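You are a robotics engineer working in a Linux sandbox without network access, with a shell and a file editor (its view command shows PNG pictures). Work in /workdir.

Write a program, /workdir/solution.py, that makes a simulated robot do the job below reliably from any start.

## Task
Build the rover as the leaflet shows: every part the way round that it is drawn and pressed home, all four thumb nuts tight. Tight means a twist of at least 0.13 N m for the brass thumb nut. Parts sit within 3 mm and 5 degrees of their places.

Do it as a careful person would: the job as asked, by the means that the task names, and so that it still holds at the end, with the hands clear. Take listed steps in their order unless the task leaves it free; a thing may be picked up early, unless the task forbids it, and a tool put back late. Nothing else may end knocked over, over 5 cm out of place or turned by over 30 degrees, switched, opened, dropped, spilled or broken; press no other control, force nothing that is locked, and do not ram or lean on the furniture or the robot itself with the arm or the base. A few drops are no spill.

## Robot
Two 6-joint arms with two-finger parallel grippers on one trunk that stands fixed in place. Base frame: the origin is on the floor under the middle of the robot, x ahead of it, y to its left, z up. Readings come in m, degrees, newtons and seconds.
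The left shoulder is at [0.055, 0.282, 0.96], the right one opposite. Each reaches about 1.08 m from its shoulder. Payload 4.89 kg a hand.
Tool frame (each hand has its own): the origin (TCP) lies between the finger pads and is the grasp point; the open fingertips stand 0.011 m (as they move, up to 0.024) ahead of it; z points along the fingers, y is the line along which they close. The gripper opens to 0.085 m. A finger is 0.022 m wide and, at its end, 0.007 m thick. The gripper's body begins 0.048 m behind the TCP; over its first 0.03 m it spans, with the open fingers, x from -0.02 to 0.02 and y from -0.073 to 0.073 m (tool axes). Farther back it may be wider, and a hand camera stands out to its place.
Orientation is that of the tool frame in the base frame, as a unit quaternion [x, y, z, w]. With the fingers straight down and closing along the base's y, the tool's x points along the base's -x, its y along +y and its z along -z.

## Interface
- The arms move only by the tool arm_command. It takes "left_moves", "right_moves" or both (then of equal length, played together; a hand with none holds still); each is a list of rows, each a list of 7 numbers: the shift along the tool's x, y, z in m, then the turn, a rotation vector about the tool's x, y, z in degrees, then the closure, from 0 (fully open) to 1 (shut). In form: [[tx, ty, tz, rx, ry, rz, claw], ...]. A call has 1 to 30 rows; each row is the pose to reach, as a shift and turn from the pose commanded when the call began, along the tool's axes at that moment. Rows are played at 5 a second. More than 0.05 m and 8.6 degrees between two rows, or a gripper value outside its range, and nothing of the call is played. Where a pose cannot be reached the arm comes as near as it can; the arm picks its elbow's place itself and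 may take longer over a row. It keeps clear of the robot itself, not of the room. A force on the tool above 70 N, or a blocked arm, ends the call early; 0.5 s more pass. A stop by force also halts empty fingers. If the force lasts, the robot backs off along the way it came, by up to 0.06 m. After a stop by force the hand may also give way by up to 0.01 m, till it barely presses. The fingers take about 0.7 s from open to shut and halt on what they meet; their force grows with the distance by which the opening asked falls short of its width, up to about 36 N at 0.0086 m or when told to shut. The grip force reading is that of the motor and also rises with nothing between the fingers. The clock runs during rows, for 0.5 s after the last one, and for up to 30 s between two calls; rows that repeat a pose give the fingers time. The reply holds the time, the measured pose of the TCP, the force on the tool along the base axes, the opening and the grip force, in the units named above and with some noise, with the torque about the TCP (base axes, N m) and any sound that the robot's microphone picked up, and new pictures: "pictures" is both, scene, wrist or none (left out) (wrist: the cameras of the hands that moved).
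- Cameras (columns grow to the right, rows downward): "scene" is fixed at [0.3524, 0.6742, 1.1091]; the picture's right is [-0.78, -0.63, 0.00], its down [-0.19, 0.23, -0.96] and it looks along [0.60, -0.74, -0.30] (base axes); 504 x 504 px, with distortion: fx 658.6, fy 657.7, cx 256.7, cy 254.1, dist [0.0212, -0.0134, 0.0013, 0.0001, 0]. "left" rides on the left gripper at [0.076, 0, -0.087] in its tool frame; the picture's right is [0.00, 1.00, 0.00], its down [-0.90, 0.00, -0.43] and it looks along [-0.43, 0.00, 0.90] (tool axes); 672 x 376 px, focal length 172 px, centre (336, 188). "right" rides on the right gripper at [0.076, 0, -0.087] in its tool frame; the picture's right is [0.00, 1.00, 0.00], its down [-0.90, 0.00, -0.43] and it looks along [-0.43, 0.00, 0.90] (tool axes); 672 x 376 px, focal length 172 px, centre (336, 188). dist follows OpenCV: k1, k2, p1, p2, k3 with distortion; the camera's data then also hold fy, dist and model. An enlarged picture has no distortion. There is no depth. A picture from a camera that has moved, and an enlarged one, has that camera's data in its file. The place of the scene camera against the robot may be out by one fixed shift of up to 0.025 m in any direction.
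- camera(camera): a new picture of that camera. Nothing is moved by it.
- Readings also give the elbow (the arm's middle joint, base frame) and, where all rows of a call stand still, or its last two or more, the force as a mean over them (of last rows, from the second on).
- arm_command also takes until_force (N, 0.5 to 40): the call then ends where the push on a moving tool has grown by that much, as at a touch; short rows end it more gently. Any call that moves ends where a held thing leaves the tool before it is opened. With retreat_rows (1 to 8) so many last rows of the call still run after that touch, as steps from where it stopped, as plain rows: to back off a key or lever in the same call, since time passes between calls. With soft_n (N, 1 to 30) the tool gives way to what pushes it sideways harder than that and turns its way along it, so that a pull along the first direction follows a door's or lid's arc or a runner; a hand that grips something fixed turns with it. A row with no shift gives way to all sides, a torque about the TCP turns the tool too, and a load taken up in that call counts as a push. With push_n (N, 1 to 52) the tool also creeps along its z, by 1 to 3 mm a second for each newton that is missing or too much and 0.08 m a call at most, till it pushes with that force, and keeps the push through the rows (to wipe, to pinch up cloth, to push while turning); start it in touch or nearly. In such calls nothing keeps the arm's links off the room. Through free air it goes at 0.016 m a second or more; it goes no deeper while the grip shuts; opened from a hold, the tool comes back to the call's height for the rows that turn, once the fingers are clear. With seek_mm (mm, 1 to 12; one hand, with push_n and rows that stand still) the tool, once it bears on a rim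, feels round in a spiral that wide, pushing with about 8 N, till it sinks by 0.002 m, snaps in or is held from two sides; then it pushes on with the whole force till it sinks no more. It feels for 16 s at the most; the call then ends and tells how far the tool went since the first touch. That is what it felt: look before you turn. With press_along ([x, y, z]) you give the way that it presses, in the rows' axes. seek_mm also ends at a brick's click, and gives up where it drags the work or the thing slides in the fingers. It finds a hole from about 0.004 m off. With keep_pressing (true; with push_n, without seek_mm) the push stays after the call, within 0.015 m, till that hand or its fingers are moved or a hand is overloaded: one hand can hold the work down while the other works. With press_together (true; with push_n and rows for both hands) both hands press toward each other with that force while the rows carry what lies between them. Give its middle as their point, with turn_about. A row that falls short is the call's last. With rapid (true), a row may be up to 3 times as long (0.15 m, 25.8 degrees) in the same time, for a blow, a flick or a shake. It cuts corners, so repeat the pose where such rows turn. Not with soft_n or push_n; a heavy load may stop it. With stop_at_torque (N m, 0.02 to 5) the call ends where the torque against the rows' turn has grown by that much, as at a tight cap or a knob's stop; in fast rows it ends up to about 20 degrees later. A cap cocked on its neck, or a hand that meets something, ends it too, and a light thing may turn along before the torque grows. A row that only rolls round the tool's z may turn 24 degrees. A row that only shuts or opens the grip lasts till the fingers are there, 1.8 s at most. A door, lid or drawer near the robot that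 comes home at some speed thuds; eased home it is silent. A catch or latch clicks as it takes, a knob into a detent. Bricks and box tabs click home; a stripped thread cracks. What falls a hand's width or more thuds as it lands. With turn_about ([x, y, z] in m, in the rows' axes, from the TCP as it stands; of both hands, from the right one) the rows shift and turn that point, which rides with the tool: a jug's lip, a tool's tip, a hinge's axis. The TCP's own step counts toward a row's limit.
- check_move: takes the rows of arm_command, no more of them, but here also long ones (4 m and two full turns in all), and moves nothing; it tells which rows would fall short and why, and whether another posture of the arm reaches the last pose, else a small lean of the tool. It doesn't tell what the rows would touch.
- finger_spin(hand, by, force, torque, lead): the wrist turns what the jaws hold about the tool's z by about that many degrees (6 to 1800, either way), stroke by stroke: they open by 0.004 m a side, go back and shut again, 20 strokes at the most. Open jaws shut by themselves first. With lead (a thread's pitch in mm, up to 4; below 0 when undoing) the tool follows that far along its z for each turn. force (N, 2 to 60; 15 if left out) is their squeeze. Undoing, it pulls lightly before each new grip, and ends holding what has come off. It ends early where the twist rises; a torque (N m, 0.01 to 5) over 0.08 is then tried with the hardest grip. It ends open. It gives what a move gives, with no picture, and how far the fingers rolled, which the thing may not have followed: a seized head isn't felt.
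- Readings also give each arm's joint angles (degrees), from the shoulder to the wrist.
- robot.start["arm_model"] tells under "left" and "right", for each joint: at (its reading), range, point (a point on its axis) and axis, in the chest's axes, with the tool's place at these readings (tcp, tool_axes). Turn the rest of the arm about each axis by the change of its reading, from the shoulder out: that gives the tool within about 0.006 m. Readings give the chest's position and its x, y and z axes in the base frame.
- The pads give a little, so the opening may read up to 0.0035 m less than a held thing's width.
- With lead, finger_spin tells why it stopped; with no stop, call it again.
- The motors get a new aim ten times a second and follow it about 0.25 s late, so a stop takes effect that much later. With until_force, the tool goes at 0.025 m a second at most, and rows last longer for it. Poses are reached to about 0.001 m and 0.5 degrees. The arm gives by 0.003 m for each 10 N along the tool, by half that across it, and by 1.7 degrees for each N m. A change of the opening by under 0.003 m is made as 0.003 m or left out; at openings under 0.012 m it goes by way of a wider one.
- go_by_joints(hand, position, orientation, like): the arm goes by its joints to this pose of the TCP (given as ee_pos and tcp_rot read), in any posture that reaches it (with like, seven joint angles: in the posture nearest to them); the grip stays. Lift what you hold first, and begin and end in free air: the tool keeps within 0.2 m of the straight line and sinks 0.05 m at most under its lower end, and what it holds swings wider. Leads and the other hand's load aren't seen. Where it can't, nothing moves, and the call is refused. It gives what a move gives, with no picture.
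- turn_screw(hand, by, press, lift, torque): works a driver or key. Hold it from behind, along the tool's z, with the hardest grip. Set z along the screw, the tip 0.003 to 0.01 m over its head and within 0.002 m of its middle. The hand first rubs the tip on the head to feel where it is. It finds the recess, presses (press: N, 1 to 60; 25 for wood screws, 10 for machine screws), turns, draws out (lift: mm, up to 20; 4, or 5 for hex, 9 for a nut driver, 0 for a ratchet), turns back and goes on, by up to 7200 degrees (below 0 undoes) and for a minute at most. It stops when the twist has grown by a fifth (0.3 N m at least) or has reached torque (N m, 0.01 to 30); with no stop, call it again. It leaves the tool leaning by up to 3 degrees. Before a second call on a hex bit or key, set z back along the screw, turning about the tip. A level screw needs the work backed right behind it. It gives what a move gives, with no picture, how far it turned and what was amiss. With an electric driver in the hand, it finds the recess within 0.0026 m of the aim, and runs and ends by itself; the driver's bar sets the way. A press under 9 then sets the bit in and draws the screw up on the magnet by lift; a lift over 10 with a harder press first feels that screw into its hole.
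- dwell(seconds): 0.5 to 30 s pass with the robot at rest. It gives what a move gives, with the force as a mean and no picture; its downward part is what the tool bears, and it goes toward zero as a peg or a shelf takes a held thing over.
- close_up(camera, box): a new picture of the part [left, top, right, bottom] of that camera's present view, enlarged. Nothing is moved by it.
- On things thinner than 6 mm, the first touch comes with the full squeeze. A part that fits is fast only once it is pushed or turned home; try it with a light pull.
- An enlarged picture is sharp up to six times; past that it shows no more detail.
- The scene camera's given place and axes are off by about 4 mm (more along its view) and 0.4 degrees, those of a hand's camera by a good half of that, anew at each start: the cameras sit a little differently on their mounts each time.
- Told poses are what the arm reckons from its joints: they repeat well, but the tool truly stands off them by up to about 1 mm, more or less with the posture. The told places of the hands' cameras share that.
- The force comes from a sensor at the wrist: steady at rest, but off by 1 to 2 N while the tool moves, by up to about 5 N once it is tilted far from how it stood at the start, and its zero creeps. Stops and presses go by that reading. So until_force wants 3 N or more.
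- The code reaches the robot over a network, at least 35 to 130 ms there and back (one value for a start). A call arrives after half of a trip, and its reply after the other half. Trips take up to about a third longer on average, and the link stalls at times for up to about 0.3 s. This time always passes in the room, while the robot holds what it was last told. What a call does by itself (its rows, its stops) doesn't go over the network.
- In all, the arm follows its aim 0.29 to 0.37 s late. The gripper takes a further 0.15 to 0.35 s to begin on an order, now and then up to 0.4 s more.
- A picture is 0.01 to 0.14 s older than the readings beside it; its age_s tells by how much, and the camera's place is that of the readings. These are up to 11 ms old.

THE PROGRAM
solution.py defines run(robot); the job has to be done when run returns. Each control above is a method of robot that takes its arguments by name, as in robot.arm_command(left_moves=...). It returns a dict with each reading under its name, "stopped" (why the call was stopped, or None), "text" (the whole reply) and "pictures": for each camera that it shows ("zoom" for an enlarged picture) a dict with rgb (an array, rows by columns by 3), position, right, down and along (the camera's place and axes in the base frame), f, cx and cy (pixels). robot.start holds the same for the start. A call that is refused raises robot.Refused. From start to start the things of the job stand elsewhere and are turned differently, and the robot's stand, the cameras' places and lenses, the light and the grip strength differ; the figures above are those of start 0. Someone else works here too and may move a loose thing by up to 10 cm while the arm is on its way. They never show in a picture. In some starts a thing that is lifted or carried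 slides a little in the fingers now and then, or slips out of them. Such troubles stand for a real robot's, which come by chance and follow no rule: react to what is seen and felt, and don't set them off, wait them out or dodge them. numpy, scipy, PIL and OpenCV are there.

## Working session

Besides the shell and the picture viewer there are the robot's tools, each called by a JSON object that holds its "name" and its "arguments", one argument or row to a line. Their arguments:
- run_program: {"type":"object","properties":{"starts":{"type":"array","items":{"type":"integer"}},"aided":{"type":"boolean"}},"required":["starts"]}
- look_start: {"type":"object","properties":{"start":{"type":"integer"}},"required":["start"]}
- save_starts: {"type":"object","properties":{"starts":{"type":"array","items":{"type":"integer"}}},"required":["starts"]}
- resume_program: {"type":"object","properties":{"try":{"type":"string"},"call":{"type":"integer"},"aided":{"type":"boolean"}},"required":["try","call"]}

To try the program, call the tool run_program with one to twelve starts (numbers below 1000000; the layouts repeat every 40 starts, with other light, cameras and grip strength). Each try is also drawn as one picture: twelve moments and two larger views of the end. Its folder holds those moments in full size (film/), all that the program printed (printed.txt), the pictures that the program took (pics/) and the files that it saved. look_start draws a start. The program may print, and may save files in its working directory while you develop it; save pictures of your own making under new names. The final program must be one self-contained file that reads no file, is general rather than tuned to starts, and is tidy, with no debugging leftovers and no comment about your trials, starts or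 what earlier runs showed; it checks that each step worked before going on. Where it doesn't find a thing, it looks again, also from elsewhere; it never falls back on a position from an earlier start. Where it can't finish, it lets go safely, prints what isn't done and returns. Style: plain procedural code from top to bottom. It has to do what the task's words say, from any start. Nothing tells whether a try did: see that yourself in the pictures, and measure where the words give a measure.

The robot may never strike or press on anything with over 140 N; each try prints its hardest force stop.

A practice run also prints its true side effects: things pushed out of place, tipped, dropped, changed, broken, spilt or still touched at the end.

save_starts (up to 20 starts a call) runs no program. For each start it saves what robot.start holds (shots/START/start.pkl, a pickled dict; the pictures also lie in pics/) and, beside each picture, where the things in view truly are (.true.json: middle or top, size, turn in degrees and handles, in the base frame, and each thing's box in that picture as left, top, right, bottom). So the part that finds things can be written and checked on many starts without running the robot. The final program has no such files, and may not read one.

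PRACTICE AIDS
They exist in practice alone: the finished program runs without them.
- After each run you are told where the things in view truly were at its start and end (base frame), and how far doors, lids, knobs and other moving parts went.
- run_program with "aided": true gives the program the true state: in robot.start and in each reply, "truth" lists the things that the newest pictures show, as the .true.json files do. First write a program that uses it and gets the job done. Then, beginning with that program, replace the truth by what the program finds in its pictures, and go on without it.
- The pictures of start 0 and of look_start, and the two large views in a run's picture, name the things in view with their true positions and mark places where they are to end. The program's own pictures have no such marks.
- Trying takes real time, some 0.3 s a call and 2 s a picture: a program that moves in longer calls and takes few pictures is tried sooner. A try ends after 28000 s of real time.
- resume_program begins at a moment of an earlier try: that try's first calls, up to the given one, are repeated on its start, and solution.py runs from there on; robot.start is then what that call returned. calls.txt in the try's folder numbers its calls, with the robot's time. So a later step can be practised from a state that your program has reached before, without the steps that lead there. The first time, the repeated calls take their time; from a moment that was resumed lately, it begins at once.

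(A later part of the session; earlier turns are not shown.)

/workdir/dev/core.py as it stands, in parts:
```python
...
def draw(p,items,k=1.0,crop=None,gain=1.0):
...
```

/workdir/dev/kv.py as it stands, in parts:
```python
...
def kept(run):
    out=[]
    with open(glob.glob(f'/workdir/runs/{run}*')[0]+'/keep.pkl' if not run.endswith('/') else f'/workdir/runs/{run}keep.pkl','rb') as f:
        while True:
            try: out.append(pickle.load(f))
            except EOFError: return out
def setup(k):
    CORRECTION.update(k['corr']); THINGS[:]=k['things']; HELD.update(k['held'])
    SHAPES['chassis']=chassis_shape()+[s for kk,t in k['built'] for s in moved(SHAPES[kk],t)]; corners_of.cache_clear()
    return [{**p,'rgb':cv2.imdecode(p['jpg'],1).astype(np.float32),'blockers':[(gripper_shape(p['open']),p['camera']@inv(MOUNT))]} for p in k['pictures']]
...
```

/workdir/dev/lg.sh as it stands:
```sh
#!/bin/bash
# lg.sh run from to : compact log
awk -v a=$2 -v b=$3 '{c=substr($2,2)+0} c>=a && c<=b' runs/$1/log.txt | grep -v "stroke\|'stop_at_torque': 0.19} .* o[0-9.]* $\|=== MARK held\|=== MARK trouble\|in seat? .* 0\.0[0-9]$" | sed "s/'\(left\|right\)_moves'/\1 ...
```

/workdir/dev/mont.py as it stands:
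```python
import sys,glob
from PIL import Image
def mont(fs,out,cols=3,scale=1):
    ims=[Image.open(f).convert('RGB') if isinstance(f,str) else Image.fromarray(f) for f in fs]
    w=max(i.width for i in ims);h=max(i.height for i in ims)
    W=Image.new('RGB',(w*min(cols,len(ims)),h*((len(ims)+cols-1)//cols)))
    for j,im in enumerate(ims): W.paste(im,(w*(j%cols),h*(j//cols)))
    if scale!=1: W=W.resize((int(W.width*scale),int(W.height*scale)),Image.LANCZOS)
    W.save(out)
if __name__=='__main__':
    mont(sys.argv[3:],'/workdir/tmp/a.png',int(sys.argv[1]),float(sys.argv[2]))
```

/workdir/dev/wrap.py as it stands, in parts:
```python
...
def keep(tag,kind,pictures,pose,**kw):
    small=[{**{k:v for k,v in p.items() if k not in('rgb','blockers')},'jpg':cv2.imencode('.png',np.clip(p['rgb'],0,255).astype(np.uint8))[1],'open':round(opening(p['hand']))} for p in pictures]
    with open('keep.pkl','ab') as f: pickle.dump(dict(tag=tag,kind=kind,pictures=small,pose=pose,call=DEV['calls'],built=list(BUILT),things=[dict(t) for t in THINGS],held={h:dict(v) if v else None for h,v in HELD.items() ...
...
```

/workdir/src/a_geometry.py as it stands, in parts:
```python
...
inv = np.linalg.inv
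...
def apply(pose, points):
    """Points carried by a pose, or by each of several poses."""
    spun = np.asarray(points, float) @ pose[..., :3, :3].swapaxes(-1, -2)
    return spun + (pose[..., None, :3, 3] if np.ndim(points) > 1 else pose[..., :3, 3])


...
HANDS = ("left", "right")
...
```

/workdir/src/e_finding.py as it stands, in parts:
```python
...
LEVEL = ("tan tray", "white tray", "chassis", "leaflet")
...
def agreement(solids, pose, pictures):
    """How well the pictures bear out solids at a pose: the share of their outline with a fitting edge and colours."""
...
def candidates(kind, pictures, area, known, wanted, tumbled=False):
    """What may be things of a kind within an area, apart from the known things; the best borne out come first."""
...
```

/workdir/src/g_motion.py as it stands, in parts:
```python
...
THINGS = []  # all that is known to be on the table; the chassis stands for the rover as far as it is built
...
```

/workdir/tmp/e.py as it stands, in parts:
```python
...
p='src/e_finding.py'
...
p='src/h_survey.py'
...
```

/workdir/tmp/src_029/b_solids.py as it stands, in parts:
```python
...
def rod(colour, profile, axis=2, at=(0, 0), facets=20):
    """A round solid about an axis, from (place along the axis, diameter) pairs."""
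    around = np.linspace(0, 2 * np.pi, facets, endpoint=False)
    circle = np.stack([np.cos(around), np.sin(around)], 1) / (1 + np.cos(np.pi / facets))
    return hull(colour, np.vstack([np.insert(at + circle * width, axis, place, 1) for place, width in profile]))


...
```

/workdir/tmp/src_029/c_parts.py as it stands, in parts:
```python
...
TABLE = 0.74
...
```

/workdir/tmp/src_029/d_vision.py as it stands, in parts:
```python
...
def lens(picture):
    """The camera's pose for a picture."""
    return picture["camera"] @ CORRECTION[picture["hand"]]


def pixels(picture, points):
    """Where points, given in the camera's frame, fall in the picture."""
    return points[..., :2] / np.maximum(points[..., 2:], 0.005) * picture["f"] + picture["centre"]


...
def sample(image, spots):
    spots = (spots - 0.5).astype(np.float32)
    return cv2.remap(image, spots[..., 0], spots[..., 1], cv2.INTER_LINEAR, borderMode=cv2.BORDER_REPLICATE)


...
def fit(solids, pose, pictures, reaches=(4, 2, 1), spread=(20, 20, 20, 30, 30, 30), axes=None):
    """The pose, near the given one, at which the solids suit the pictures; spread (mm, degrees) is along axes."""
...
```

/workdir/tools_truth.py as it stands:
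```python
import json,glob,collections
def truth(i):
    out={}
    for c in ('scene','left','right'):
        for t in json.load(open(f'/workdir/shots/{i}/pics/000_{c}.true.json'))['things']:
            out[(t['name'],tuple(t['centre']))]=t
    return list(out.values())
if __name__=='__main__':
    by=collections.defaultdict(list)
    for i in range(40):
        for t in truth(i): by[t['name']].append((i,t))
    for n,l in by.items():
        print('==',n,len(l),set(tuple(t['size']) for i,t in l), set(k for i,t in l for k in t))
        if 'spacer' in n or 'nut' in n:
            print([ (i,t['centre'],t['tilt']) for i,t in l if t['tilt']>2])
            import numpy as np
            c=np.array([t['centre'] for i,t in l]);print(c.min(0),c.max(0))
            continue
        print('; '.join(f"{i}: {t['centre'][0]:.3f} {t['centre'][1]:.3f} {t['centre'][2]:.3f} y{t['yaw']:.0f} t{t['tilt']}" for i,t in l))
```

```bash
cd /workdir; for s in 80 105 107 147; do echo == $s; dev/lg.sh 031_start$s 42 400 200 | grep -v "relief 0.0\|rover in stock"; done
```

```text
== 80
 29 c42 stock tan 37 lea 40 whi 23 cha 43 dec 39 whe 47 whe 47 red 54 blu 65 bat 40 boa 37 bum 49 sen 38 lam 51 nut 44 spa 40 | doubtful nut 26 nut 22 nut 19 spa 34 spa 33 spa 29 spa 27
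 64 c46 examine nut [ 956.4 -179.8 748.4] [15. 6.1 3.1] -> [ 958.1 -180.5 745.8] [ 8.7 7.8 -1.5] [0.49 0.5 ]
 70 c50 examine nut [1023.2 -484.9 742.5] [134.4 30.1 3.9] -> [1024.1 -485.9 741.9] [146.2 35.6 2. ] [0.23]
 82 c54 examine nut [ 955.2 -250.1 746.3] [ 5.7 -1.3 2.7] -> [ 956.1 -251. 745.6] [-133.3 -0. 0. ] [0.43 0.44 0.44]
 91 c58 examine spacer [843. 327.1 762.8] [-0. -0.2 1. ] -> [841.6 328. 758.4] [-4. 0. 0.] [0.47 0.47 0.47]
 102 c62 examine spacer [805.9 277.2 763.1] [0.8 0.4 3.8] -> [804.6 276.7 758.6] [-0.7 0. 0. ] [0.46 0.46 0.46]
 117 c66 examine spacer [871. 236.3 763.6] [-3.9 -1. 2.2] -> [870.4 235.9 758.7] [ 3.7 -0. -0. ] [0.45 0.45 0.45]
 130 c70 examine nut [ 958.1 -180.5 745.8] [ 8.7 7.8 -1.5] -> [ 958.2 -180.6 746. ] [ 5.9 7.7 -0.1] [0.57 0.57]
 135 c74 examine nut [ 771.2 -358.1 744.9] [-5.5 1.5 -0.3] -> [ 771.1 -359.9 744.9] [0. 0. 0.] [0.35 0.35]
 143 c78 examine nut [ 956.1 -251. 745.6] [-133.3 -0. 0. ] -> [ 956. -251. 745.1] [0.8 0. 0. ] [0.59 0.59]
 143 c78 UPRIGHT
 146 c79 END cpu 104 real 292
== 105
 29 c42 stock tan 37 lea 40 whi 28 cha 43 dec 47 whe 62 whe 44 red 47 blu 48 bat 49 boa 33 bum 64 sen 41 lam 38 nut 46 nut 44 nut 42 nut 38 spa 42 spa 41 spa 40 | doubtful spa 30 spa 29 spa 26 spa 24
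 65 c46 examine spacer [721.8 202.7 749.4] [-101.3 68.7 -91.2] -> [720.4 202.6 746.3] [-12.6 90. 0. ] [0.41 0.41 0.42]
 80 c50 examine nut [917.8 -50.8 745. ] [-113. 17.9 4. ] -> [916.1 -50.7 740.1] [-0.1 0. 0. ] [0.45 0.57]
 87 c54 examine nut [872.5 -50.6 744.3] [-110.4 11.3 2.6] -> [871.5 -50.9 740.2] [173. -0. 0.] [0.65 0.65]
 92 c58 examine nut [ 721.9 -251.9 745.3] [-3.9 -0.6 -2.1] -> [ 722. -252.9 745.4] [118. -0. -0.] [0.42 0.43 0.44]
 102 c62 relief 0.32
 102 c62 examine nut [1067. -168.6 739.5] [-1.1 -1. 0.2] -> [1068.9 -169.5 750.7] [169.2 -0. 180. ] [0.6 0.59]
 102 c62 TROUBLE no move
 114 c89 stock tan 37 lea 40 whi 28 cha 43 dec 45 whe 62 whe 49 red 46 blu 56 bat 50 boa 32 bum 68 sen 50 lam 36 nut 39 nut 42 nut 50 nut 44 spa 43 spa 41 | doubtful spa 33 spa 29 spa 34 spa 31 spa 28
 136 c93 examine spacer [766.9 233.5 762.4] [-2.7 -6.6 0.3] -> [765.8 234. 759.9] [ 1.9 -7.4 0.2] [0.47 0.47 0.47]
 150 c97 examine spacer [722.2 202.3 748.4] [-102.6 64.9 89.9] -> [720.9 202.2 746.3] [-103. 70.1 92. ] [0.34 0.34 0.35]
 165 c101 relief 0.33
 165 c101 examine nut [1067.8 -168.1 752. ] [ 155.7 0.4 -179.2] -> [1068.6 -169.6 750.9] [ 178.3 -0. -180. ] [0.52 0.57]
 170 c105 examine nut [871.5 -49.7 742.3] [170.3 -2.5 2.4] -> [871.4 -51. 740.4] [172. -0. 0.] [0.59 0.58]
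 176 c109 examine nut [915.6 -49.6 742.2] [ 1.6 0.3 -1.2] -> [915.9 -50.6 740.7] [-3.9 0. 0. ] [0.55 0.55]
 181 c113 examine nut [ 722.3 -252.2 746.7] [116.6 0.7 0.6] -> [ 722.1 -253. 745.2] [117.4 -0. -0. ] [0.48 0.48]
 181 c113 plan right 31.9 None tilts [45, 45] [ -0. 14. -12.9] [ 90. 0. -45.]
 188 c115 pick nut right width 19.8 33.8 last look [ 0.5 -0. -0.3] [-0. 0. 0.] 0.50
 191 c116 > {right: 8, uf: 6} F[0.1, -0.1, 1.0] T[0.12, -0.1, 0.04] o33.9 
 192 c117 gripped [ 0.8 -0.2 1.1] [-0.1 -0.1 0.1] 19.900000000000002
 198 c120 hold nut [-0.1 0. 0.1] [ 0. -0. 0.6] 0.49 slid [ 0.9 0.2 -0.2] [-0. 0. 8.5] 0.60
 202 c121 > {right: 10, uf: 8} F[-0.2, 0.0, 8.0] T[-0.02, -0.11, 0.01] o19.9 
 202 c121 put down [0. 0.4 1.5] [-0. 0. 0.]
 210 c127 examine nut [ 709.6 -327.3 751.4] [-140.9 89.7 51. ] -> [ 711.6 -327.9 750.2] [-91.2 90. 0. ] [0.53 0.35]
 210 c127 plan right 15.0 None tilts [30, 60] [ 0. -18.6 22. ] [ -90. 0. -120.]
 217 c129 pick nut right width 19.8 33.8 last look [ 0. 0. -0.5] [-0. 0. 0.] 0.61
 220 c130 > {right: 8, uf: 6} F[0.1, 0.3, -1.2] T[-0.03, -0.07, 0.0] o33.9 
 221 c131 gripped [ 0.5 -0.1 -0. ] [0.1 0.1 0.1] 19.900000000000002
 227 c134 hold nut [ 0. -0.1 0.1] [0. 0. 0.3] 0.54 slid [-0.4 -0.1 0.9] [0. 0. 1.1] 0.55
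 230 c135 > {right: 9, uf: 8} F[1.1, -0.9, 2.0] T[-0.07, -0.11, -0.06] o19.9 
 230 c135 put down [ 0.2 -0. 0.2] [-0. 0. 0.]
 234 c138 > {left: 14, right: 14, rapid: True} F[-0.6, -0.4, 0.0] T[0.08, -0.08, -0.01] o85.0 F[1.2, -0.5, -2.0] T[-0.04, -0.07, -0.04] o33.9 left hand out of reach, approached as far as the arm can: 
 234 c138 TROUBLE the arm did not get there
 241 c165 stock tan 37 lea 40 whi 28 cha 43 dec 46 whe 59 whe 46 red 48 blu 58 bat 47 boa 32 bum 70 sen 54 lam 36 nut 46 nut 50 nut 41 spa 43 spa 38 spa 41 spa 35 nut 53 | doubtful
 251 c169 examine nut [871.9 -49.9 741.5] [169. -2.2 3.6] -> [871.6 -50.8 740.7] [168.9 -0. 0. ] [0.62 0.61]
 257 c173 examine nut [916. -49.6 741.4] [-1.8 1.3 -1.6] -> [915.8 -50.6 740.2] [-3.8 0. 0. ] [0.6 0.61]
 263 c177 examine nut [704.1 3.5 740.3] [-118. -1.2 -0.7] -> [705. 2.7 739.5] [-117.6 0. 0. ] [0.63 0.63]
 269 c181 examine nut [ 722.6 -252.2 747.8] [117.7 0.1 0.4] -> [ 721.6 -252.9 745.4] [118.1 -0. -0. ] [0.53 0.53]
 269 c181 UPRIGHT
 272 c182 END cpu 139 real 490
== 107
 33 c42 stock tan 37 lea 42 whi 29 cha 40 dec 35 whe 52 whe 44 red 51 blu 50 bat 50 boa 31 bum 58 sen 46 lam 39 nut 44 nut 44 nut 43 nut 41 spa 45 spa 39 spa 37 spa 37 | doubtful
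 71 c46 relief 0.27
 71 c46 examine nut [ 633.1 -393.7 748.8] [175.5 0.4 177.9] -> [ 633.6 -392.5 750.3] [-179.5 0. -180. ] [0.47 0.49]
 77 c50 examine nut [611.3 50.4 748.2] [171.7 -2.3 176.2] -> [610.8 48. 740.1] [-16.2 0. -0. ] [0.27 0.59]
 83 c54 examine nut [711.6 -45.5 744.3] [ 3. -2.4 -0.5] -> [711.2 -46. 740.1] [-6.2 0. -0. ] [0.56 0.56]
 88 c58 examine nut [ 883.3 -214.1 738.8] [ 3.3 1.2 -0.2] -> [ 882.9 -215.2 740.1] [ 8.1 0. -0. ] [0.59 0.59]
 88 c58 plan right 28.2 None tilts [60, 30] [ -0. 15.9 -10.5] [-90. 0. 60.]
 96 c60 pick nut right width 19.8 33.8 last look [-0.8 -0.3 -0.1] [-0. 0. 0.] 0.51
 99 c61 > {right: 8, uf: 6} F[0.7, 0.5, -0.8] T[-0.04, 0.46, 0.11] o34.0 
 100 c62 gripped [-0.5 0.1 0.9] [ 0.1 -0.3 0.1] 20.0
 104 c64 > {right: 19, rapid: True} F[0.8, 0.3, -2.8] T[-0.03, 0.43, 0.06] o0.0 stopped in row 6: the held thing left the tool
 105 c65 > dwell {seconds: 1} 
 105 c65 TROUBLE the nut slipped in the fingers
 114 c92 stock tan 37 lea 42 whi 29 cha 40 dec 40 whe 54 whe 45 red 56 blu 49 bat 50 boa 27 bum 54 sen 50 lam 32 nut 48 nut 41 nut 39 spa 44 spa 39 spa 40 spa 41 nut 45 | doubtful
 134 c96 relief 0.28
 134 c96 examine nut [ 631.9 -394.4 741.8] [133.6 16.8 1. ] -> [ 633.7 -393.3 749.9] [-175.9 0. -180. ] [0.37 0.51]
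 140 c100 examine nut [ 880.4 -214.5 743.8] [-1.4 1.7 2.1] -> [ 882.8 -215.5 739.9] [ 8.1 0. -0. ] [0.59 0.58]
 146 c104 examine nut [712. -45.5 741.4] [-3. -1.3 -1.2] -> [711.4 -45.9 740.4] [ 3.4 0. -0. ] [0.54 0.55]
 152 c108 examine nut [612.6 49.7 740.1] [-11. 1.6 0.5] -> [611. 48. 739.8] [-120.9 0. -0. ] [0.59 0.6 ]
 152 c108 TROUBLE no move
 164 c135 stock tan 37 lea 42 whi 29 cha 40 dec 39 whe 55 whe 46 red 45 blu 45 bat 53 boa 30 bum 66 sen 47 lam 36 nut 45 nut 42 nut 42 spa 42 spa 36 spa 39 spa 37 nut 44 | doubtful
 176 c139 relief 0.20
 176 c139 examine nut [ 633.4 -392.8 749.3] [-175.5 2.9 -179.7] -> [ 633.5 -393.4 750.4] [ 173.3 -0. -180. ] [0.47 0.51]
 184 c143 examine nut [612.5 48.4 741.3] [-146.7 0.8 -3. ] -> [611. 48.1 740.1] [117.7 -0. 0. ] [0.59 0.6 ]
 191 c147 examine nut [711.6 -45.7 744.1] [ 0.4 -2.1 -0.7] -> [711.3 -45.7 739.8] [-6.2 0. -0. ] [0.56 0.57]
 196 c151 examine nut [ 882.4 -214.3 740.9] [2.7 0.8 0.4] -> [ 883. -215.5 740.3] [-26.9 0. -0. ] [0.56 0.56]
 196 c151 plan right 32.2 None tilts [60, 30] [ -0. 15.9 -10.5] [-90. 0. 60.]
 204 c153 pick nut right width 19.8 33.8 last look [-0.8 -0.3 -0.1] [-0. 0. 0.] 0.49
 206 c154 > {right: 8, uf: 6} F[0.4, 0.5, -0.6] T[-0.13, 0.4, 0.07] o33.2 
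 208 c155 gripped [-0.8 -0.4 0.3] [-0. -0.2 -0.2] 20.0
 214 c158 hold nut [-0. -0.2 0.2] [0.1 0. 0.5] 0.58 slid [-0.9 -0.2 1.2] [0. 0. 1.2] 0.59
 217 c159 > {right: 9, uf: 8} F[-1.5, -1.1, 4.8] T[0.13, 0.03, -0.01] o20.0 
 217 c159 put down [0.2 0.2 1.2] [-0. 0. 0.]
 227 c165 examine nut [581.4 -0. 751.2] [156.5 89.9 23.8] -> [578.8 -0.9 749.6] [179.2 90. 0. ] [0.51 0.45]
 227 c165 plan left 15.5 None tilts [30, 60] [-0. 17.4 21.3] [ 90. 0. -120.]
 235 c167 pick nut left width 19.8 33.8 last look [-0.3 -0.4 -0.2] [-0. 0. 0.] 0.61
 238 c168 > {left: 8, uf: 6} F[-0.3, -1.2, 0.2] T[0.07, 0.01, 0.05] o34.0 
 239 c169 gripped [-0.2 0.5 0. ] [-0. -0.2 0. ] 20.0
 246 c172 hold nut [ 0.1 -0.2 0.1] [-0.1 -0. 0.7] 0.62 slid [-0.1 -0.2 0.4] [-0. -0. 1.2] 0.64
 249 c173 > {left: 9, uf: 8} F[2.8, -2.7, 8.7] T[0.23, 0.49, 0.11] o20.0 
 249 c173 put down [-0. -0.3 0.2] [-0. 0. 0.]
 258 c179 examine nut [581.2 495. 740.2] [60.5 -0.4 0.1] -> [580.4 494.8 740.7] [-1.4 0. 0. ] [0.55 0.56]
 258 c179 UPRIGHT
 261 c180 END cpu 116 real 441
== 147
 30 c42 stock tan 43 lea 31 whi 29 cha 39 dec 54 whe 51 whe 46 red 46 blu 56 bat 51 boa 37 bum 65 sen 47 lam 45 nut 59 nut 53 nut 49 nut 45 spa 46 spa 40 spa 39 | doubtful spa 32 spa 24 spa 23 spa 22
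 66 c46 examine spacer [816.7 309.6 760.2] [4.1 0.5 0.4] -> [816.4 310.2 759. ] [12.8 -0. 0. ] [0.46 0.46 0.46]
 82 c50 relief 0.36
 82 c50 examine nut [ 631.5 -392.2 748.7] [174. 1.2 177.2] -> [ 632. -391.8 750.1] [-174.5 0. -180. ] [0.56 0.57]
 88 c54 examine nut [709.1 -45.7 743.4] [-165.6 1.9 -2.7] -> [709.8 -46. 740.1] [-0.1 0. -0. ] [0.64 0.64]
 94 c58 examine nut [611.4 48.8 742.4] [ 7.5 0.7 -0.2] -> [612.1 48.5 740.3] [ 0.3 0. -0. ] [0.54 0.55]
 99 c62 examine nut [ 880.3 -214.6 741.2] [-7.2 -0.2 0.4] -> [ 881.6 -215. 740.2] [-1. 0. -0.] [0.62 0.62]
 99 c62 plan right 28.7 None tilts [60, 30] [ -0. 15.9 -10.5] [-90. 0. 60.]
 108 c64 pick nut right width 19.8 33.8 last look [ 0. -0.5 0. ] [-0. 0. 0.] 0.54
 110 c65 > {right: 8, uf: 6} F[-0.8, -1.7, 3.9] T[0.13, 0.0, -0.22] o33.6 
 112 c66 gripped [-0.7 -0.5 1. ] [-0. 0. 0.2] 20.0
 118 c69 hold nut [-0.2 0. 0. ] [-0. -0. 0.4] 0.60 slid [-0.4 0. 0.1] [ 0. -0. 1.5] 0.62
 121 c70 > {right: 9, uf: 8} F[-0.4, 0.4, 2.8] T[-0.12, -0.01, 0.01] o20.0 
 121 c70 put down [-0.5 0.1 -0.2] [-0. 0. 0.]
 130 c76 examine nut [578. 147.7 749.7] [127.2 89.8 -7.6] -> [577.2 148.6 749.3] [-149.7 79.2 -90.3] [0.51 0.28]
 130 c76 plan left 14.7 None tilts [30, 60] [ 0. -18.6 22. ] [ -90. 0. -120.]
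 139 c78 pick nut left width 19.8 33.8 last look [-0.8 0.1 -0.2] [-0. 0. 0.] 0.57
 142 c79 > {left: 8, uf: 6} F[0.7, -0.5, 0.8] T[0.08, 0.01, -0.04] o33.3 
 143 c80 gripped [-0.1 0.1 0.1] [ 0.3 -0. 0.3] 20.0
 149 c83 hold nut [-0.4 -0.2 -0.1] [0.1 0.1 0.6] 0.62 slid [-1.5 -0.2 7.4] [ 0. -0. 19.9] 0.65
 152 c84 > {left: 9, uf: 8} F[1.5, -0.7, 2.3] T[-0.01, 0.1, -0.15] o20.0 
 152 c84 put down [ 0.7 0.1 -0.9] [-0. 0. 0.]
 160 c90 examine nut [583.9 150.4 739.1] [120. -0.1 0.1] -> [583.9 150.7 740.1] [ 1. 0. -0.] [0.57 0.58]
 160 c90 UPRIGHT
 163 c91 END cpu 92 real 312
```

```bash
cd /workdir; grep "c138" runs/031_start105/log.txt | cut -c1-600; head -12 runs/031_start80/log.txt | cut -c1-200; cd dev; cat > t16.py <<'EOF'
from kv import *
K=kept('031_start80/')
k=[k for k in K if k['tag']=='stock'][0]; P=setup(k)
ims=[np.clip(p['rgb'],0,255).astype(np.uint8) for p in P]
print([i.shape for i in ims])
mont(ims,'/workdir/tmp/a.png',2,0.7)
EOF
python t16.py
```

```text
 234 c138   >  {'left_moves': 14, 'right_moves': 14, 'rapid': True} F[-0.6, -0.4, 0.0] T[0.08, -0.08, -0.01] o85.0 F[1.2, -0.5, -2.0] T[-0.04, -0.07, -0.04] o33.9 left hand out of reach, approached as far as the arm can: row 4 (row 4: the arm would meet the other arm; short by 0.07 m and 6.0 degrees)
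 234 c138 TROUBLE the arm did not get there
 234 c138 === MARK trouble cpu 130 real 427
  11 c9 calibrated left [-0.2 -1.6  2.8] [ 0.   0.  -0.2] [879.  -15.3 740. ] [ 7.9 -0.  -0. ] [0.47 0.5  0.47]
  22 c15 calibrated right [ 1.  -0.1 -3.3] [ 0.1 -0.1  0.1] [879.5 -15.3 740. ] [ 8.2 -0.   0. ] [0.48 0.58 0.54]
  29 c42 rover in stock [878.6 -16.2 740. ] [ 7.9 -0.   0. ] [0.45 0.45]
  29 c42 stock tan 37 lea 40 whi 23 cha 43 dec 39 whe 47 whe 47 red 54 blu 65 bat 40 boa 37 bum 49 sen 38 lam 51 nut 44 spa 40 | doubtful nut 26 nut 22 nut 19 spa 34 spa 33 spa 29 spa 27
  64 c46 relief 0.01
  64 c46 examine nut [ 956.4 -179.8  748.4] [15.   6.1  3.1] -> [ 958.1 -180.5  745.8] [ 8.7  7.8 -1.5] [0.49 0.5 ]
  70 c50 relief 0.03
  70 c50 examine nut [1023.2 -484.9  742.5] [134.4  30.1   3.9] -> [1024.1 -485.9  741.9] [146.2  35.6   2. ] [0.23]
  82 c54 relief 0.01
  82 c54 examine nut [ 955.2 -250.1  746.3] [ 5.7 -1.3  2.7] -> [ 956.1 -251.   745.6] [-133.3   -0.     0. ] [0.43 0.44 0.44]
  91 c58 examine spacer [843.  327.1 762.8] [-0.  -0.2  1. ] -> [841.6 328.  758.4] [-4.  0.  0.] [0.47 0.47 0.47]
 102 c62 examine spacer [805.9 277.2 763.1] [0.8 0.4 3.8] -> [804.6 276.7 758.6] [-0.7  0.   0. ] [0.46 0.46 0.46]
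[(752, 1344, 3), (752, 1344, 3), (752, 1344, 3), (752, 1344, 3), (752, 1344, 3), (752, 1344, 3)]
```

View /workdir/tmp/a.png

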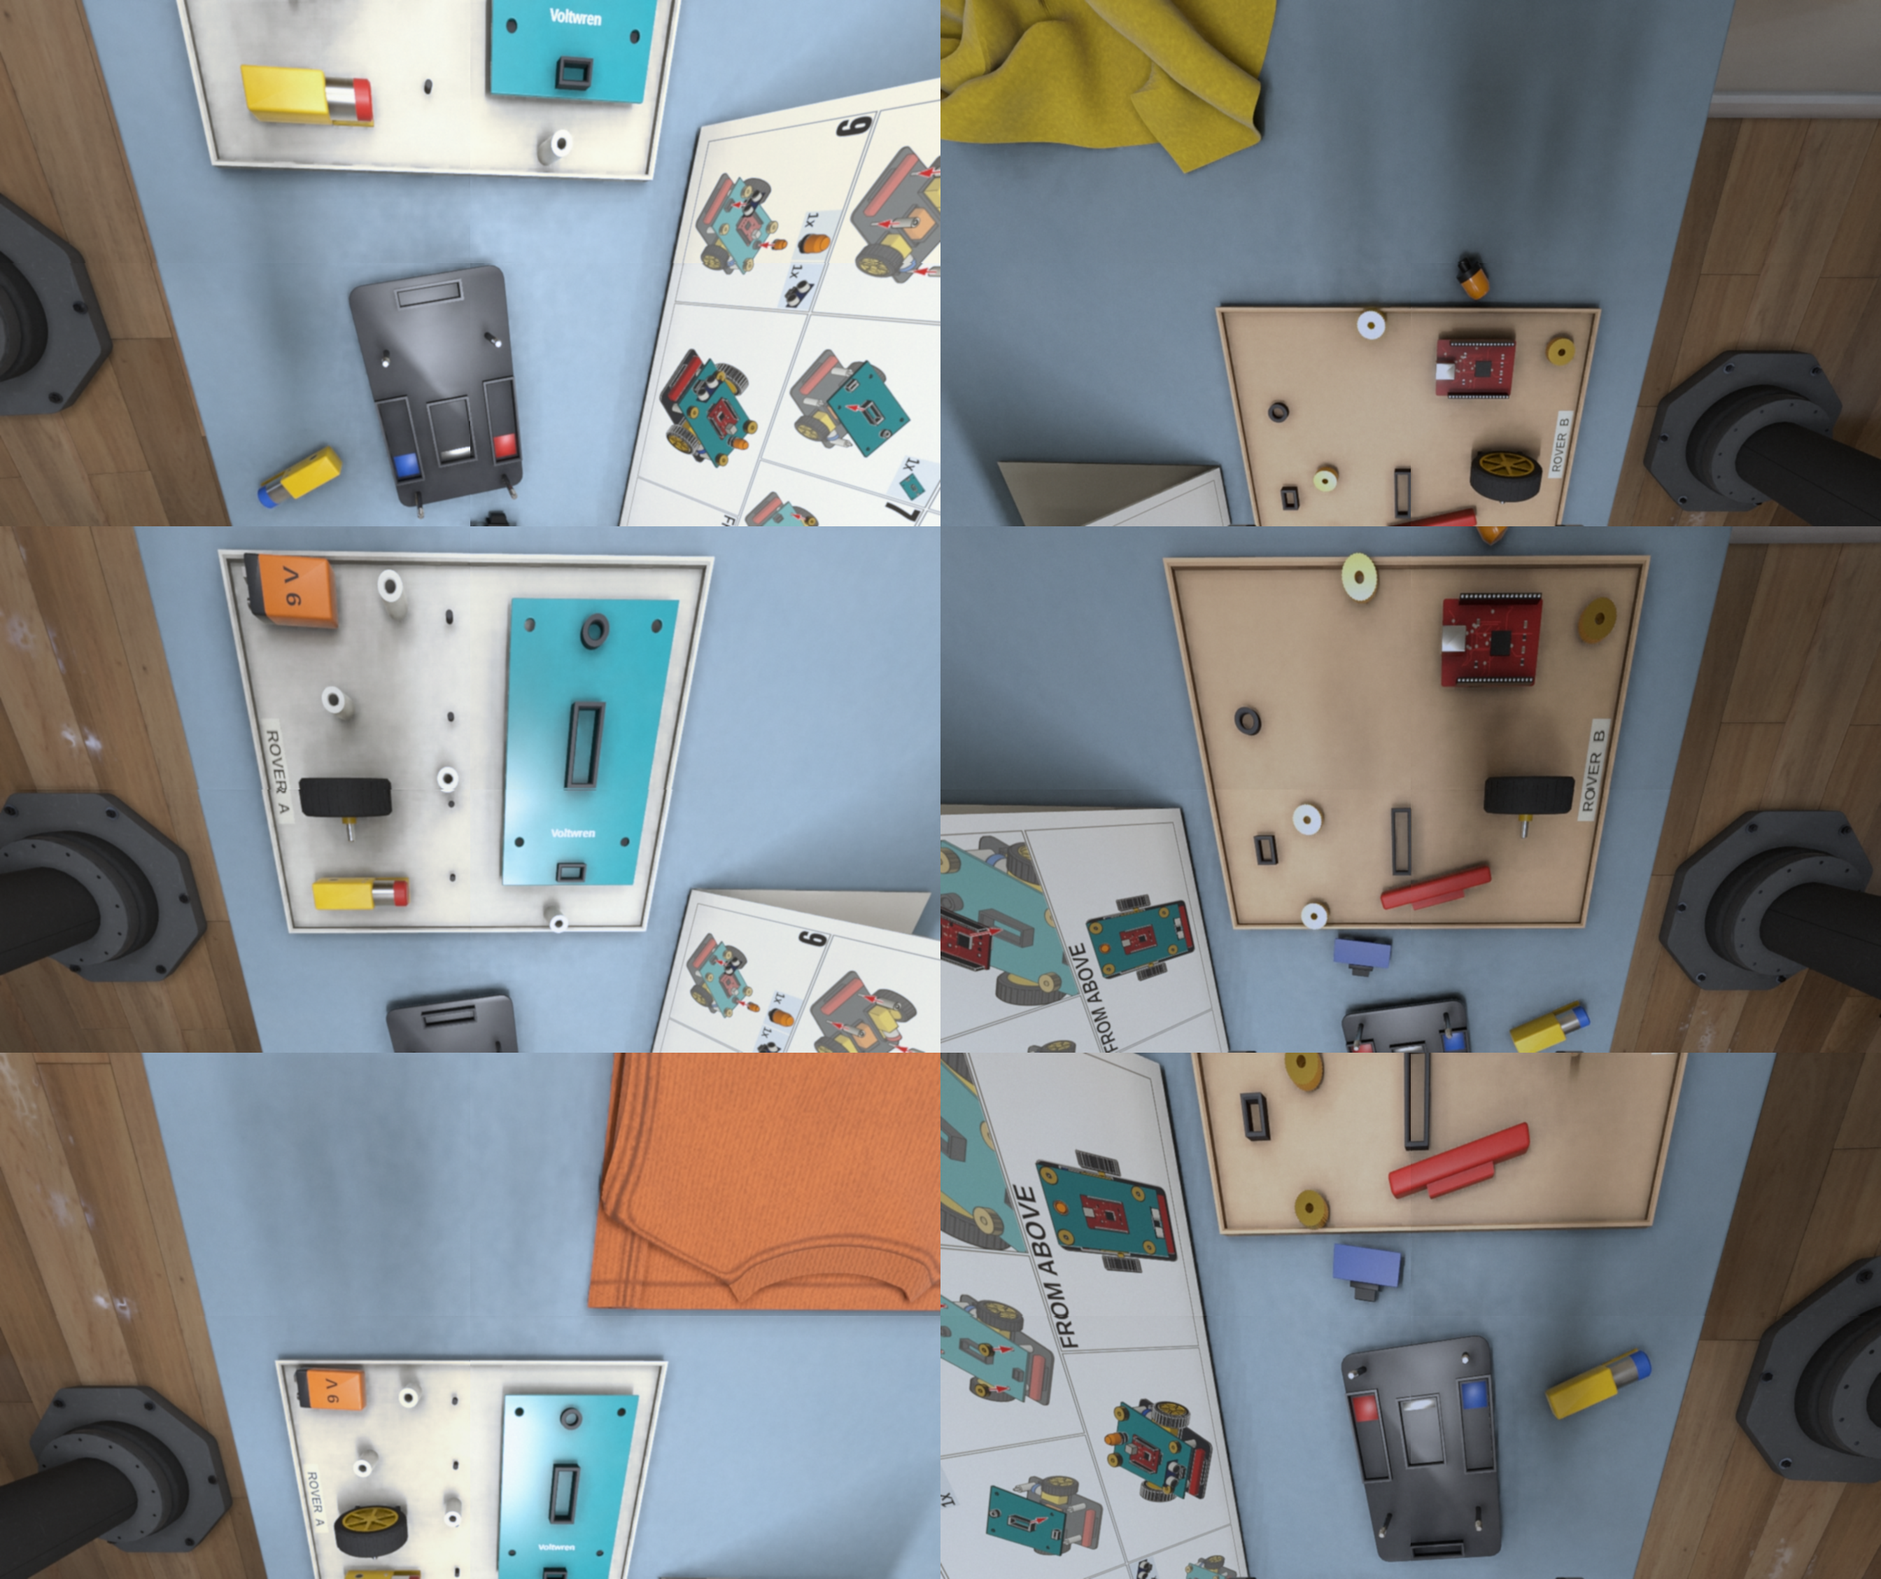

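```bash
cd /workdir/dev; cat > t17.py <<'EOF'
from kv import *
for run in sorted(glob.glob('/workdir/runs/029*/keep.pkl')+glob.glob('/workdir/runs/03*/keep.pkl')):
    name=run.split('/')[-2]; L={h:[] for h in HANDS}; S={h:[] for h in HANDS}
    for k in kept(name+'/'):
        for p in k['pictures']:
            im=cv2.imdecode(p['jpg'],1).astype(np.float32); m=cv2.blur(im.mean(-1),(5,5))
            (S if k['tag']=='stock' else L)[p['hand']].append(m.max())
    print(name,*['%s stock %s close %s'%(h[0],np.round(np.percentile(S[h],[0,50,100])),np.round(np.percentile(L[h],[10,50,90,100])) if L[h] else '') for h in HANDS])
K=kept('031_start80/')
k=[k for k in K if k['tag']=='stock'][0]; P=setup(k)
for p in P[1::2]:
    print([ (np.round(sample(p['rgb'],pixels(p,apply(inv(lens(p)),np.array([[[x+.006,y,.756]]]))))[0,0]).tolist()) for x,y in ((.958,-.181),(.956,-.251),(.771,-.36),(.912,-.379))])
EOF
python t17.py
```

```text
029_start40 l stock [216. 229. 251.] close [178. 219. 247. 254.] r stock [198. 242. 254.] close [161. 209. 239. 249.]
029_start47 l stock [232. 245. 255.] close [189. 238. 254. 254.] r stock [206. 232. 249.] close [164. 190. 236. 252.]
029_start52 l stock [226. 248. 254.] close [176. 238. 254. 254.] r stock [193. 222. 247.] close [155. 220. 241. 246.]
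029_start55 l stock [216. 224. 242.] close [156. 210. 246. 252.] r stock [215. 235. 255.] close [174. 220. 252. 254.]
030_start65 l stock [224. 236. 253.] close [184. 234. 254. 254.] r stock [204. 247. 255.] close [160. 207. 251. 254.]
030_start67 l stock [196. 216. 254.] close [156. 204. 242. 254.] r stock [176. 237. 250.] close [140. 186. 245. 254.]
030_start71 l stock [234. 243. 255.] close [175. 232. 254. 254.] r stock [211. 242. 254.] close [170. 218. 250. 253.]
030_start73 l stock [238. 251. 254.] close [206. 239. 254. 254.] r stock [235. 253. 255.] close [190. 235. 254. 254.]
031_start105 l stock [228. 239. 250.] close [211. 229. 244. 254.] r stock [230. 234. 238.] close [148. 181. 218. 225.]
031_start107 l stock [239. 252. 255.] close [152. 204. 220. 243.] r stock [192. 197. 214.] close [ 99. 128. 171. 183.]
031_start147 l stock [227. 230. 252.] close [126. 200. 227. 232.] r stock [223. 234. 249.] close [122. 174. 194. 222.]
031_start80 l stock [242. 247. 248.] close [240. 247. 250. 251.] r stock [206. 206. 208.] close [149. 171. 200. 215.]
[[183.0, 164.0, 144.0], [189.0, 200.0, 157.0], [148.0, 124.0, 55.0], [188.0, 200.0, 226.0]]
[[191.0, 203.0, 216.0], [190.0, 202.0, 210.0], [91.0, 71.0, 26.0], [185.0, 196.0, 156.0]]
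[[139.0, 115.0, 48.0], [138.0, 115.0, 49.0], [83.0, 98.0, 111.0], [188.0, 169.0, 147.0]]
```

```bash
cd /workdir/dev; cat > t18.py <<'EOF'
from kv import *
for run in sys.argv[1:]:
  K=kept(run+'/')
  for k in [k for k in K if k['tag']=='stock'][:2]:
    P=setup(k)
    mid=np.mean([t['pose'][:3,3] for t in THINGS if 'tray' in t['kind']],0); area=mid+0.015*Z,np.array([.22,.48])
    known=[t for t in THINGS if t['kind'] in LEVEL]
    for scale in (0,1):
        W={h:max(cv2.blur(p['rgb'].mean(-1),(5,5)).max() for p in P if p['hand']==h) for h in HANDS}
        Q=[{**p,'rgb':p['rgb']*(252/W[p['hand']] if scale else 1)} for p in P]
        print(run,scale,np.round(list(W.values())),*['%.2f(%.0f,%.0f)'%(f['score'],*f['pose'][:2,3]*1e3) for f in candidates('nut',Q,area,known,5)[:7]],flush=True)
EOF
python t18.py 031_start80 030_start67 & python t18.py 031_start107 031_start105; wait
```

```text
031_start107 0 [254. 214.] 0.44(712,-46) 0.44(883,-214) 0.43(612,49) 0.42(633,-394) 0.30(630,-398) 0.21(614,269) 0.20(639,272)
031_start80 0 [248. 208.] 0.44(771,-358) 0.26(956,-180) 0.21(785,-72) 0.21(1022,-484) 0.19(955,-250) 0.18(838,-405) 0.17(778,162)
031_start107 1 [254. 214.] 0.53(712,-45) 0.46(611,50) 0.45(883,-214) 0.44(633,-394) 0.20(875,-386) 0.20(587,-115) 0.19(604,-108)
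031_start80 1 [248. 208.] 0.46(771,-358) 0.40(958,-248) 0.38(956,-179) 0.34(910,-379) 0.23(784,-69) 0.21(1024,-485) 0.20(763,-77)
031_start107 0 [255. 212.] 0.47(613,50) 0.43(633,-393) 0.42(712,-45) 0.41(880,-215) 0.24(885,-216) 0.20(617,268) 0.20(836,-388)
030_start67 0 [253. 239.] 0.54(610,51) 0.53(710,-46) 0.47(612,49) 0.43(632,-392) 0.43(880,-215) 0.23(616,268) 0.20(869,-384)
031_start107 1 [255. 212.] 0.55(712,-46) 0.49(612,50) 0.46(633,-393) 0.42(881,-215) 0.22(871,-384) 0.21(835,-387) 0.20(581,-112)
030_start67 1 [253. 239.] 0.60(710,-46) 0.54(610,51) 0.46(612,49) 0.45(881,-214) 0.43(632,-392) 0.24(869,-383) 0.21(617,268)
031_start105 0 [250. 238.] 0.47(1067,-169) 0.45(873,-51) 0.40(915,-50) 0.37(722,-252) 0.20(739,327) 0.20(728,262) 0.19(972,-384)
030_start67 0 [249. 246.] 0.54(710,-46) 0.53(610,50) 0.46(882,-214) 0.45(633,-392) 0.43(612,49) 0.30(684,68) 0.20(871,-384)
031_start105 1 [250. 238.] 0.50(872,-51) 0.47(1067,-169) 0.40(915,-50) 0.37(722,-252) 0.20(728,262) 0.20(740,327) 0.19(738,-165)
030_start67 1 [249. 246.] 0.59(710,-46) 0.53(610,50) 0.47(882,-214) 0.45(633,-392) 0.43(612,49) 0.25(684,68) 0.21(704,54)
031_start105 0 [250. 235.] 0.51(916,-50) 0.44(1068,-169) 0.43(872,-50) 0.42(723,-252) 0.23(971,-384) 0.21(743,328) 0.20(728,262)
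031_start105 1 [250. 235.] 0.55(873,-50) 0.51(916,-50) 0.45(1071,-166) 0.44(722,-252) 0.23(971,-383) 0.18(759,-39) 0.18(728,262)
```

```bash
cd /workdir/dev; cat > t19.py <<'EOF'
from kv import *
import core
from scipy.optimize import minimize
R=[]
for run,calls in (('030_start65',(1018,)),('031_start105',(127,62,101)),('031_start107',(165,46,96)),('031_start147',(76,50,54))):
    R+=[k for k in kept(run+'/') if k['tag']=='examine' and k['call'] in calls]
def nut(c,h=11,d=19.8,dc=12,hole=5.4):
    return [rod("brass", [(c, d), (h, d)]),rod("brass", [(0, dc), (c, dc)]),rod("", [(-0.05, hole), (h+.05, hole)], facets=12)]
for args in ((2.5,),(3,),(3.5,),(2.5,10.5),(3,11,19.8,11),(3,11,19.8,13),(3,11,19.4),(3,11,20.2)):
    S=nut(*args); sc=[]; ft=[]
    for k in R:
        P=setup(k); pose=fit(S,k['pose'],P,(2,1.5,1,0.7)); sc.append(agreement(S,pose,P))
        ft.append((apply(pose,np.vstack([s['corners'] for s in S[:2]]))[:,2].min()-TABLE)*1e3)
    print(args,np.round(sc,2),'%.3f'%np.mean(sc),np.round(ft,1))
ims=[]
for k in R[:2]+R[4:5]+R[7:8]:
    for p in setup(k):
        S=nut(3); pose=fit(S,k['pose'],setup(k),(2,1.5,1,.7)); ims.append(cv2.resize(draw(p,[(S,pose)],k=2.5,crop=15),(380,380)))
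mont(ims,'/workdir/tmp/a.png',4,1.0)
EOF
python t19.py
```

```text
(2.5,) [0.6  0.55 0.53 0.53 0.47 0.48 0.5  0.56 0.64 0.51] 0.537 [-0.6 -0.3 -0.2  0.1 -1.1 -1.7 -0.9 -0.9  0.  -0.5]
(3,) [0.63 0.55 0.54 0.54 0.47 0.49 0.54 0.57 0.65 0.52] 0.549 [-0.8  0.   0.3 -0.3 -0.2 -0.9 -0.4 -0.5 -0.  -0.7]
(3.5,) [0.56 0.54 0.54 0.53 0.46 0.48 0.53 0.56 0.64 0.48] 0.532 [-1.3 -0.1  0.3 -0.1  0.2 -0.4 -0.2 -0.1 -0.1 -0.6]
(2.5, 10.5) [0.58 0.57 0.55 0.55 0.48 0.49 0.49 0.58 0.64 0.53] 0.546 [-0.6  0.1  0.2 -0.3 -0.6 -1.  -0.4 -0.5  0.5 -0.7]
(3, 11, 19.8, 11) [0.61 0.54 0.53 0.53 0.46 0.48 0.5  0.56 0.64 0.51] 0.536 [-0.6  0.1  0.3 -0.2 -0.2 -0.7 -0.4 -0.5  0.  -0.5]
(3, 11, 19.8, 13) [0.64 0.58 0.57 0.55 0.5  0.52 0.57 0.59 0.64 0.54] 0.571 [-1.1  0.1  0.1 -0.2 -0.4 -1.  -0.4 -0.7 -0.  -0.7]
(3, 11, 19.4) [0.6  0.55 0.56 0.53 0.46 0.47 0.52 0.56 0.63 0.49] 0.536 [-1.  -0.4 -0.2  0.1 -0.8 -1.4  0.  -0.8 -0.2  0.2]
(3, 11, 20.2) [0.63 0.49 0.47 0.52 0.46 0.46 0.52 0.51 0.58 0.51] 0.516 [-1.3 -0.7 -0.6 -0.7 -1.4 -2.  -1.  -0.9 -0.4 -0.6]
```

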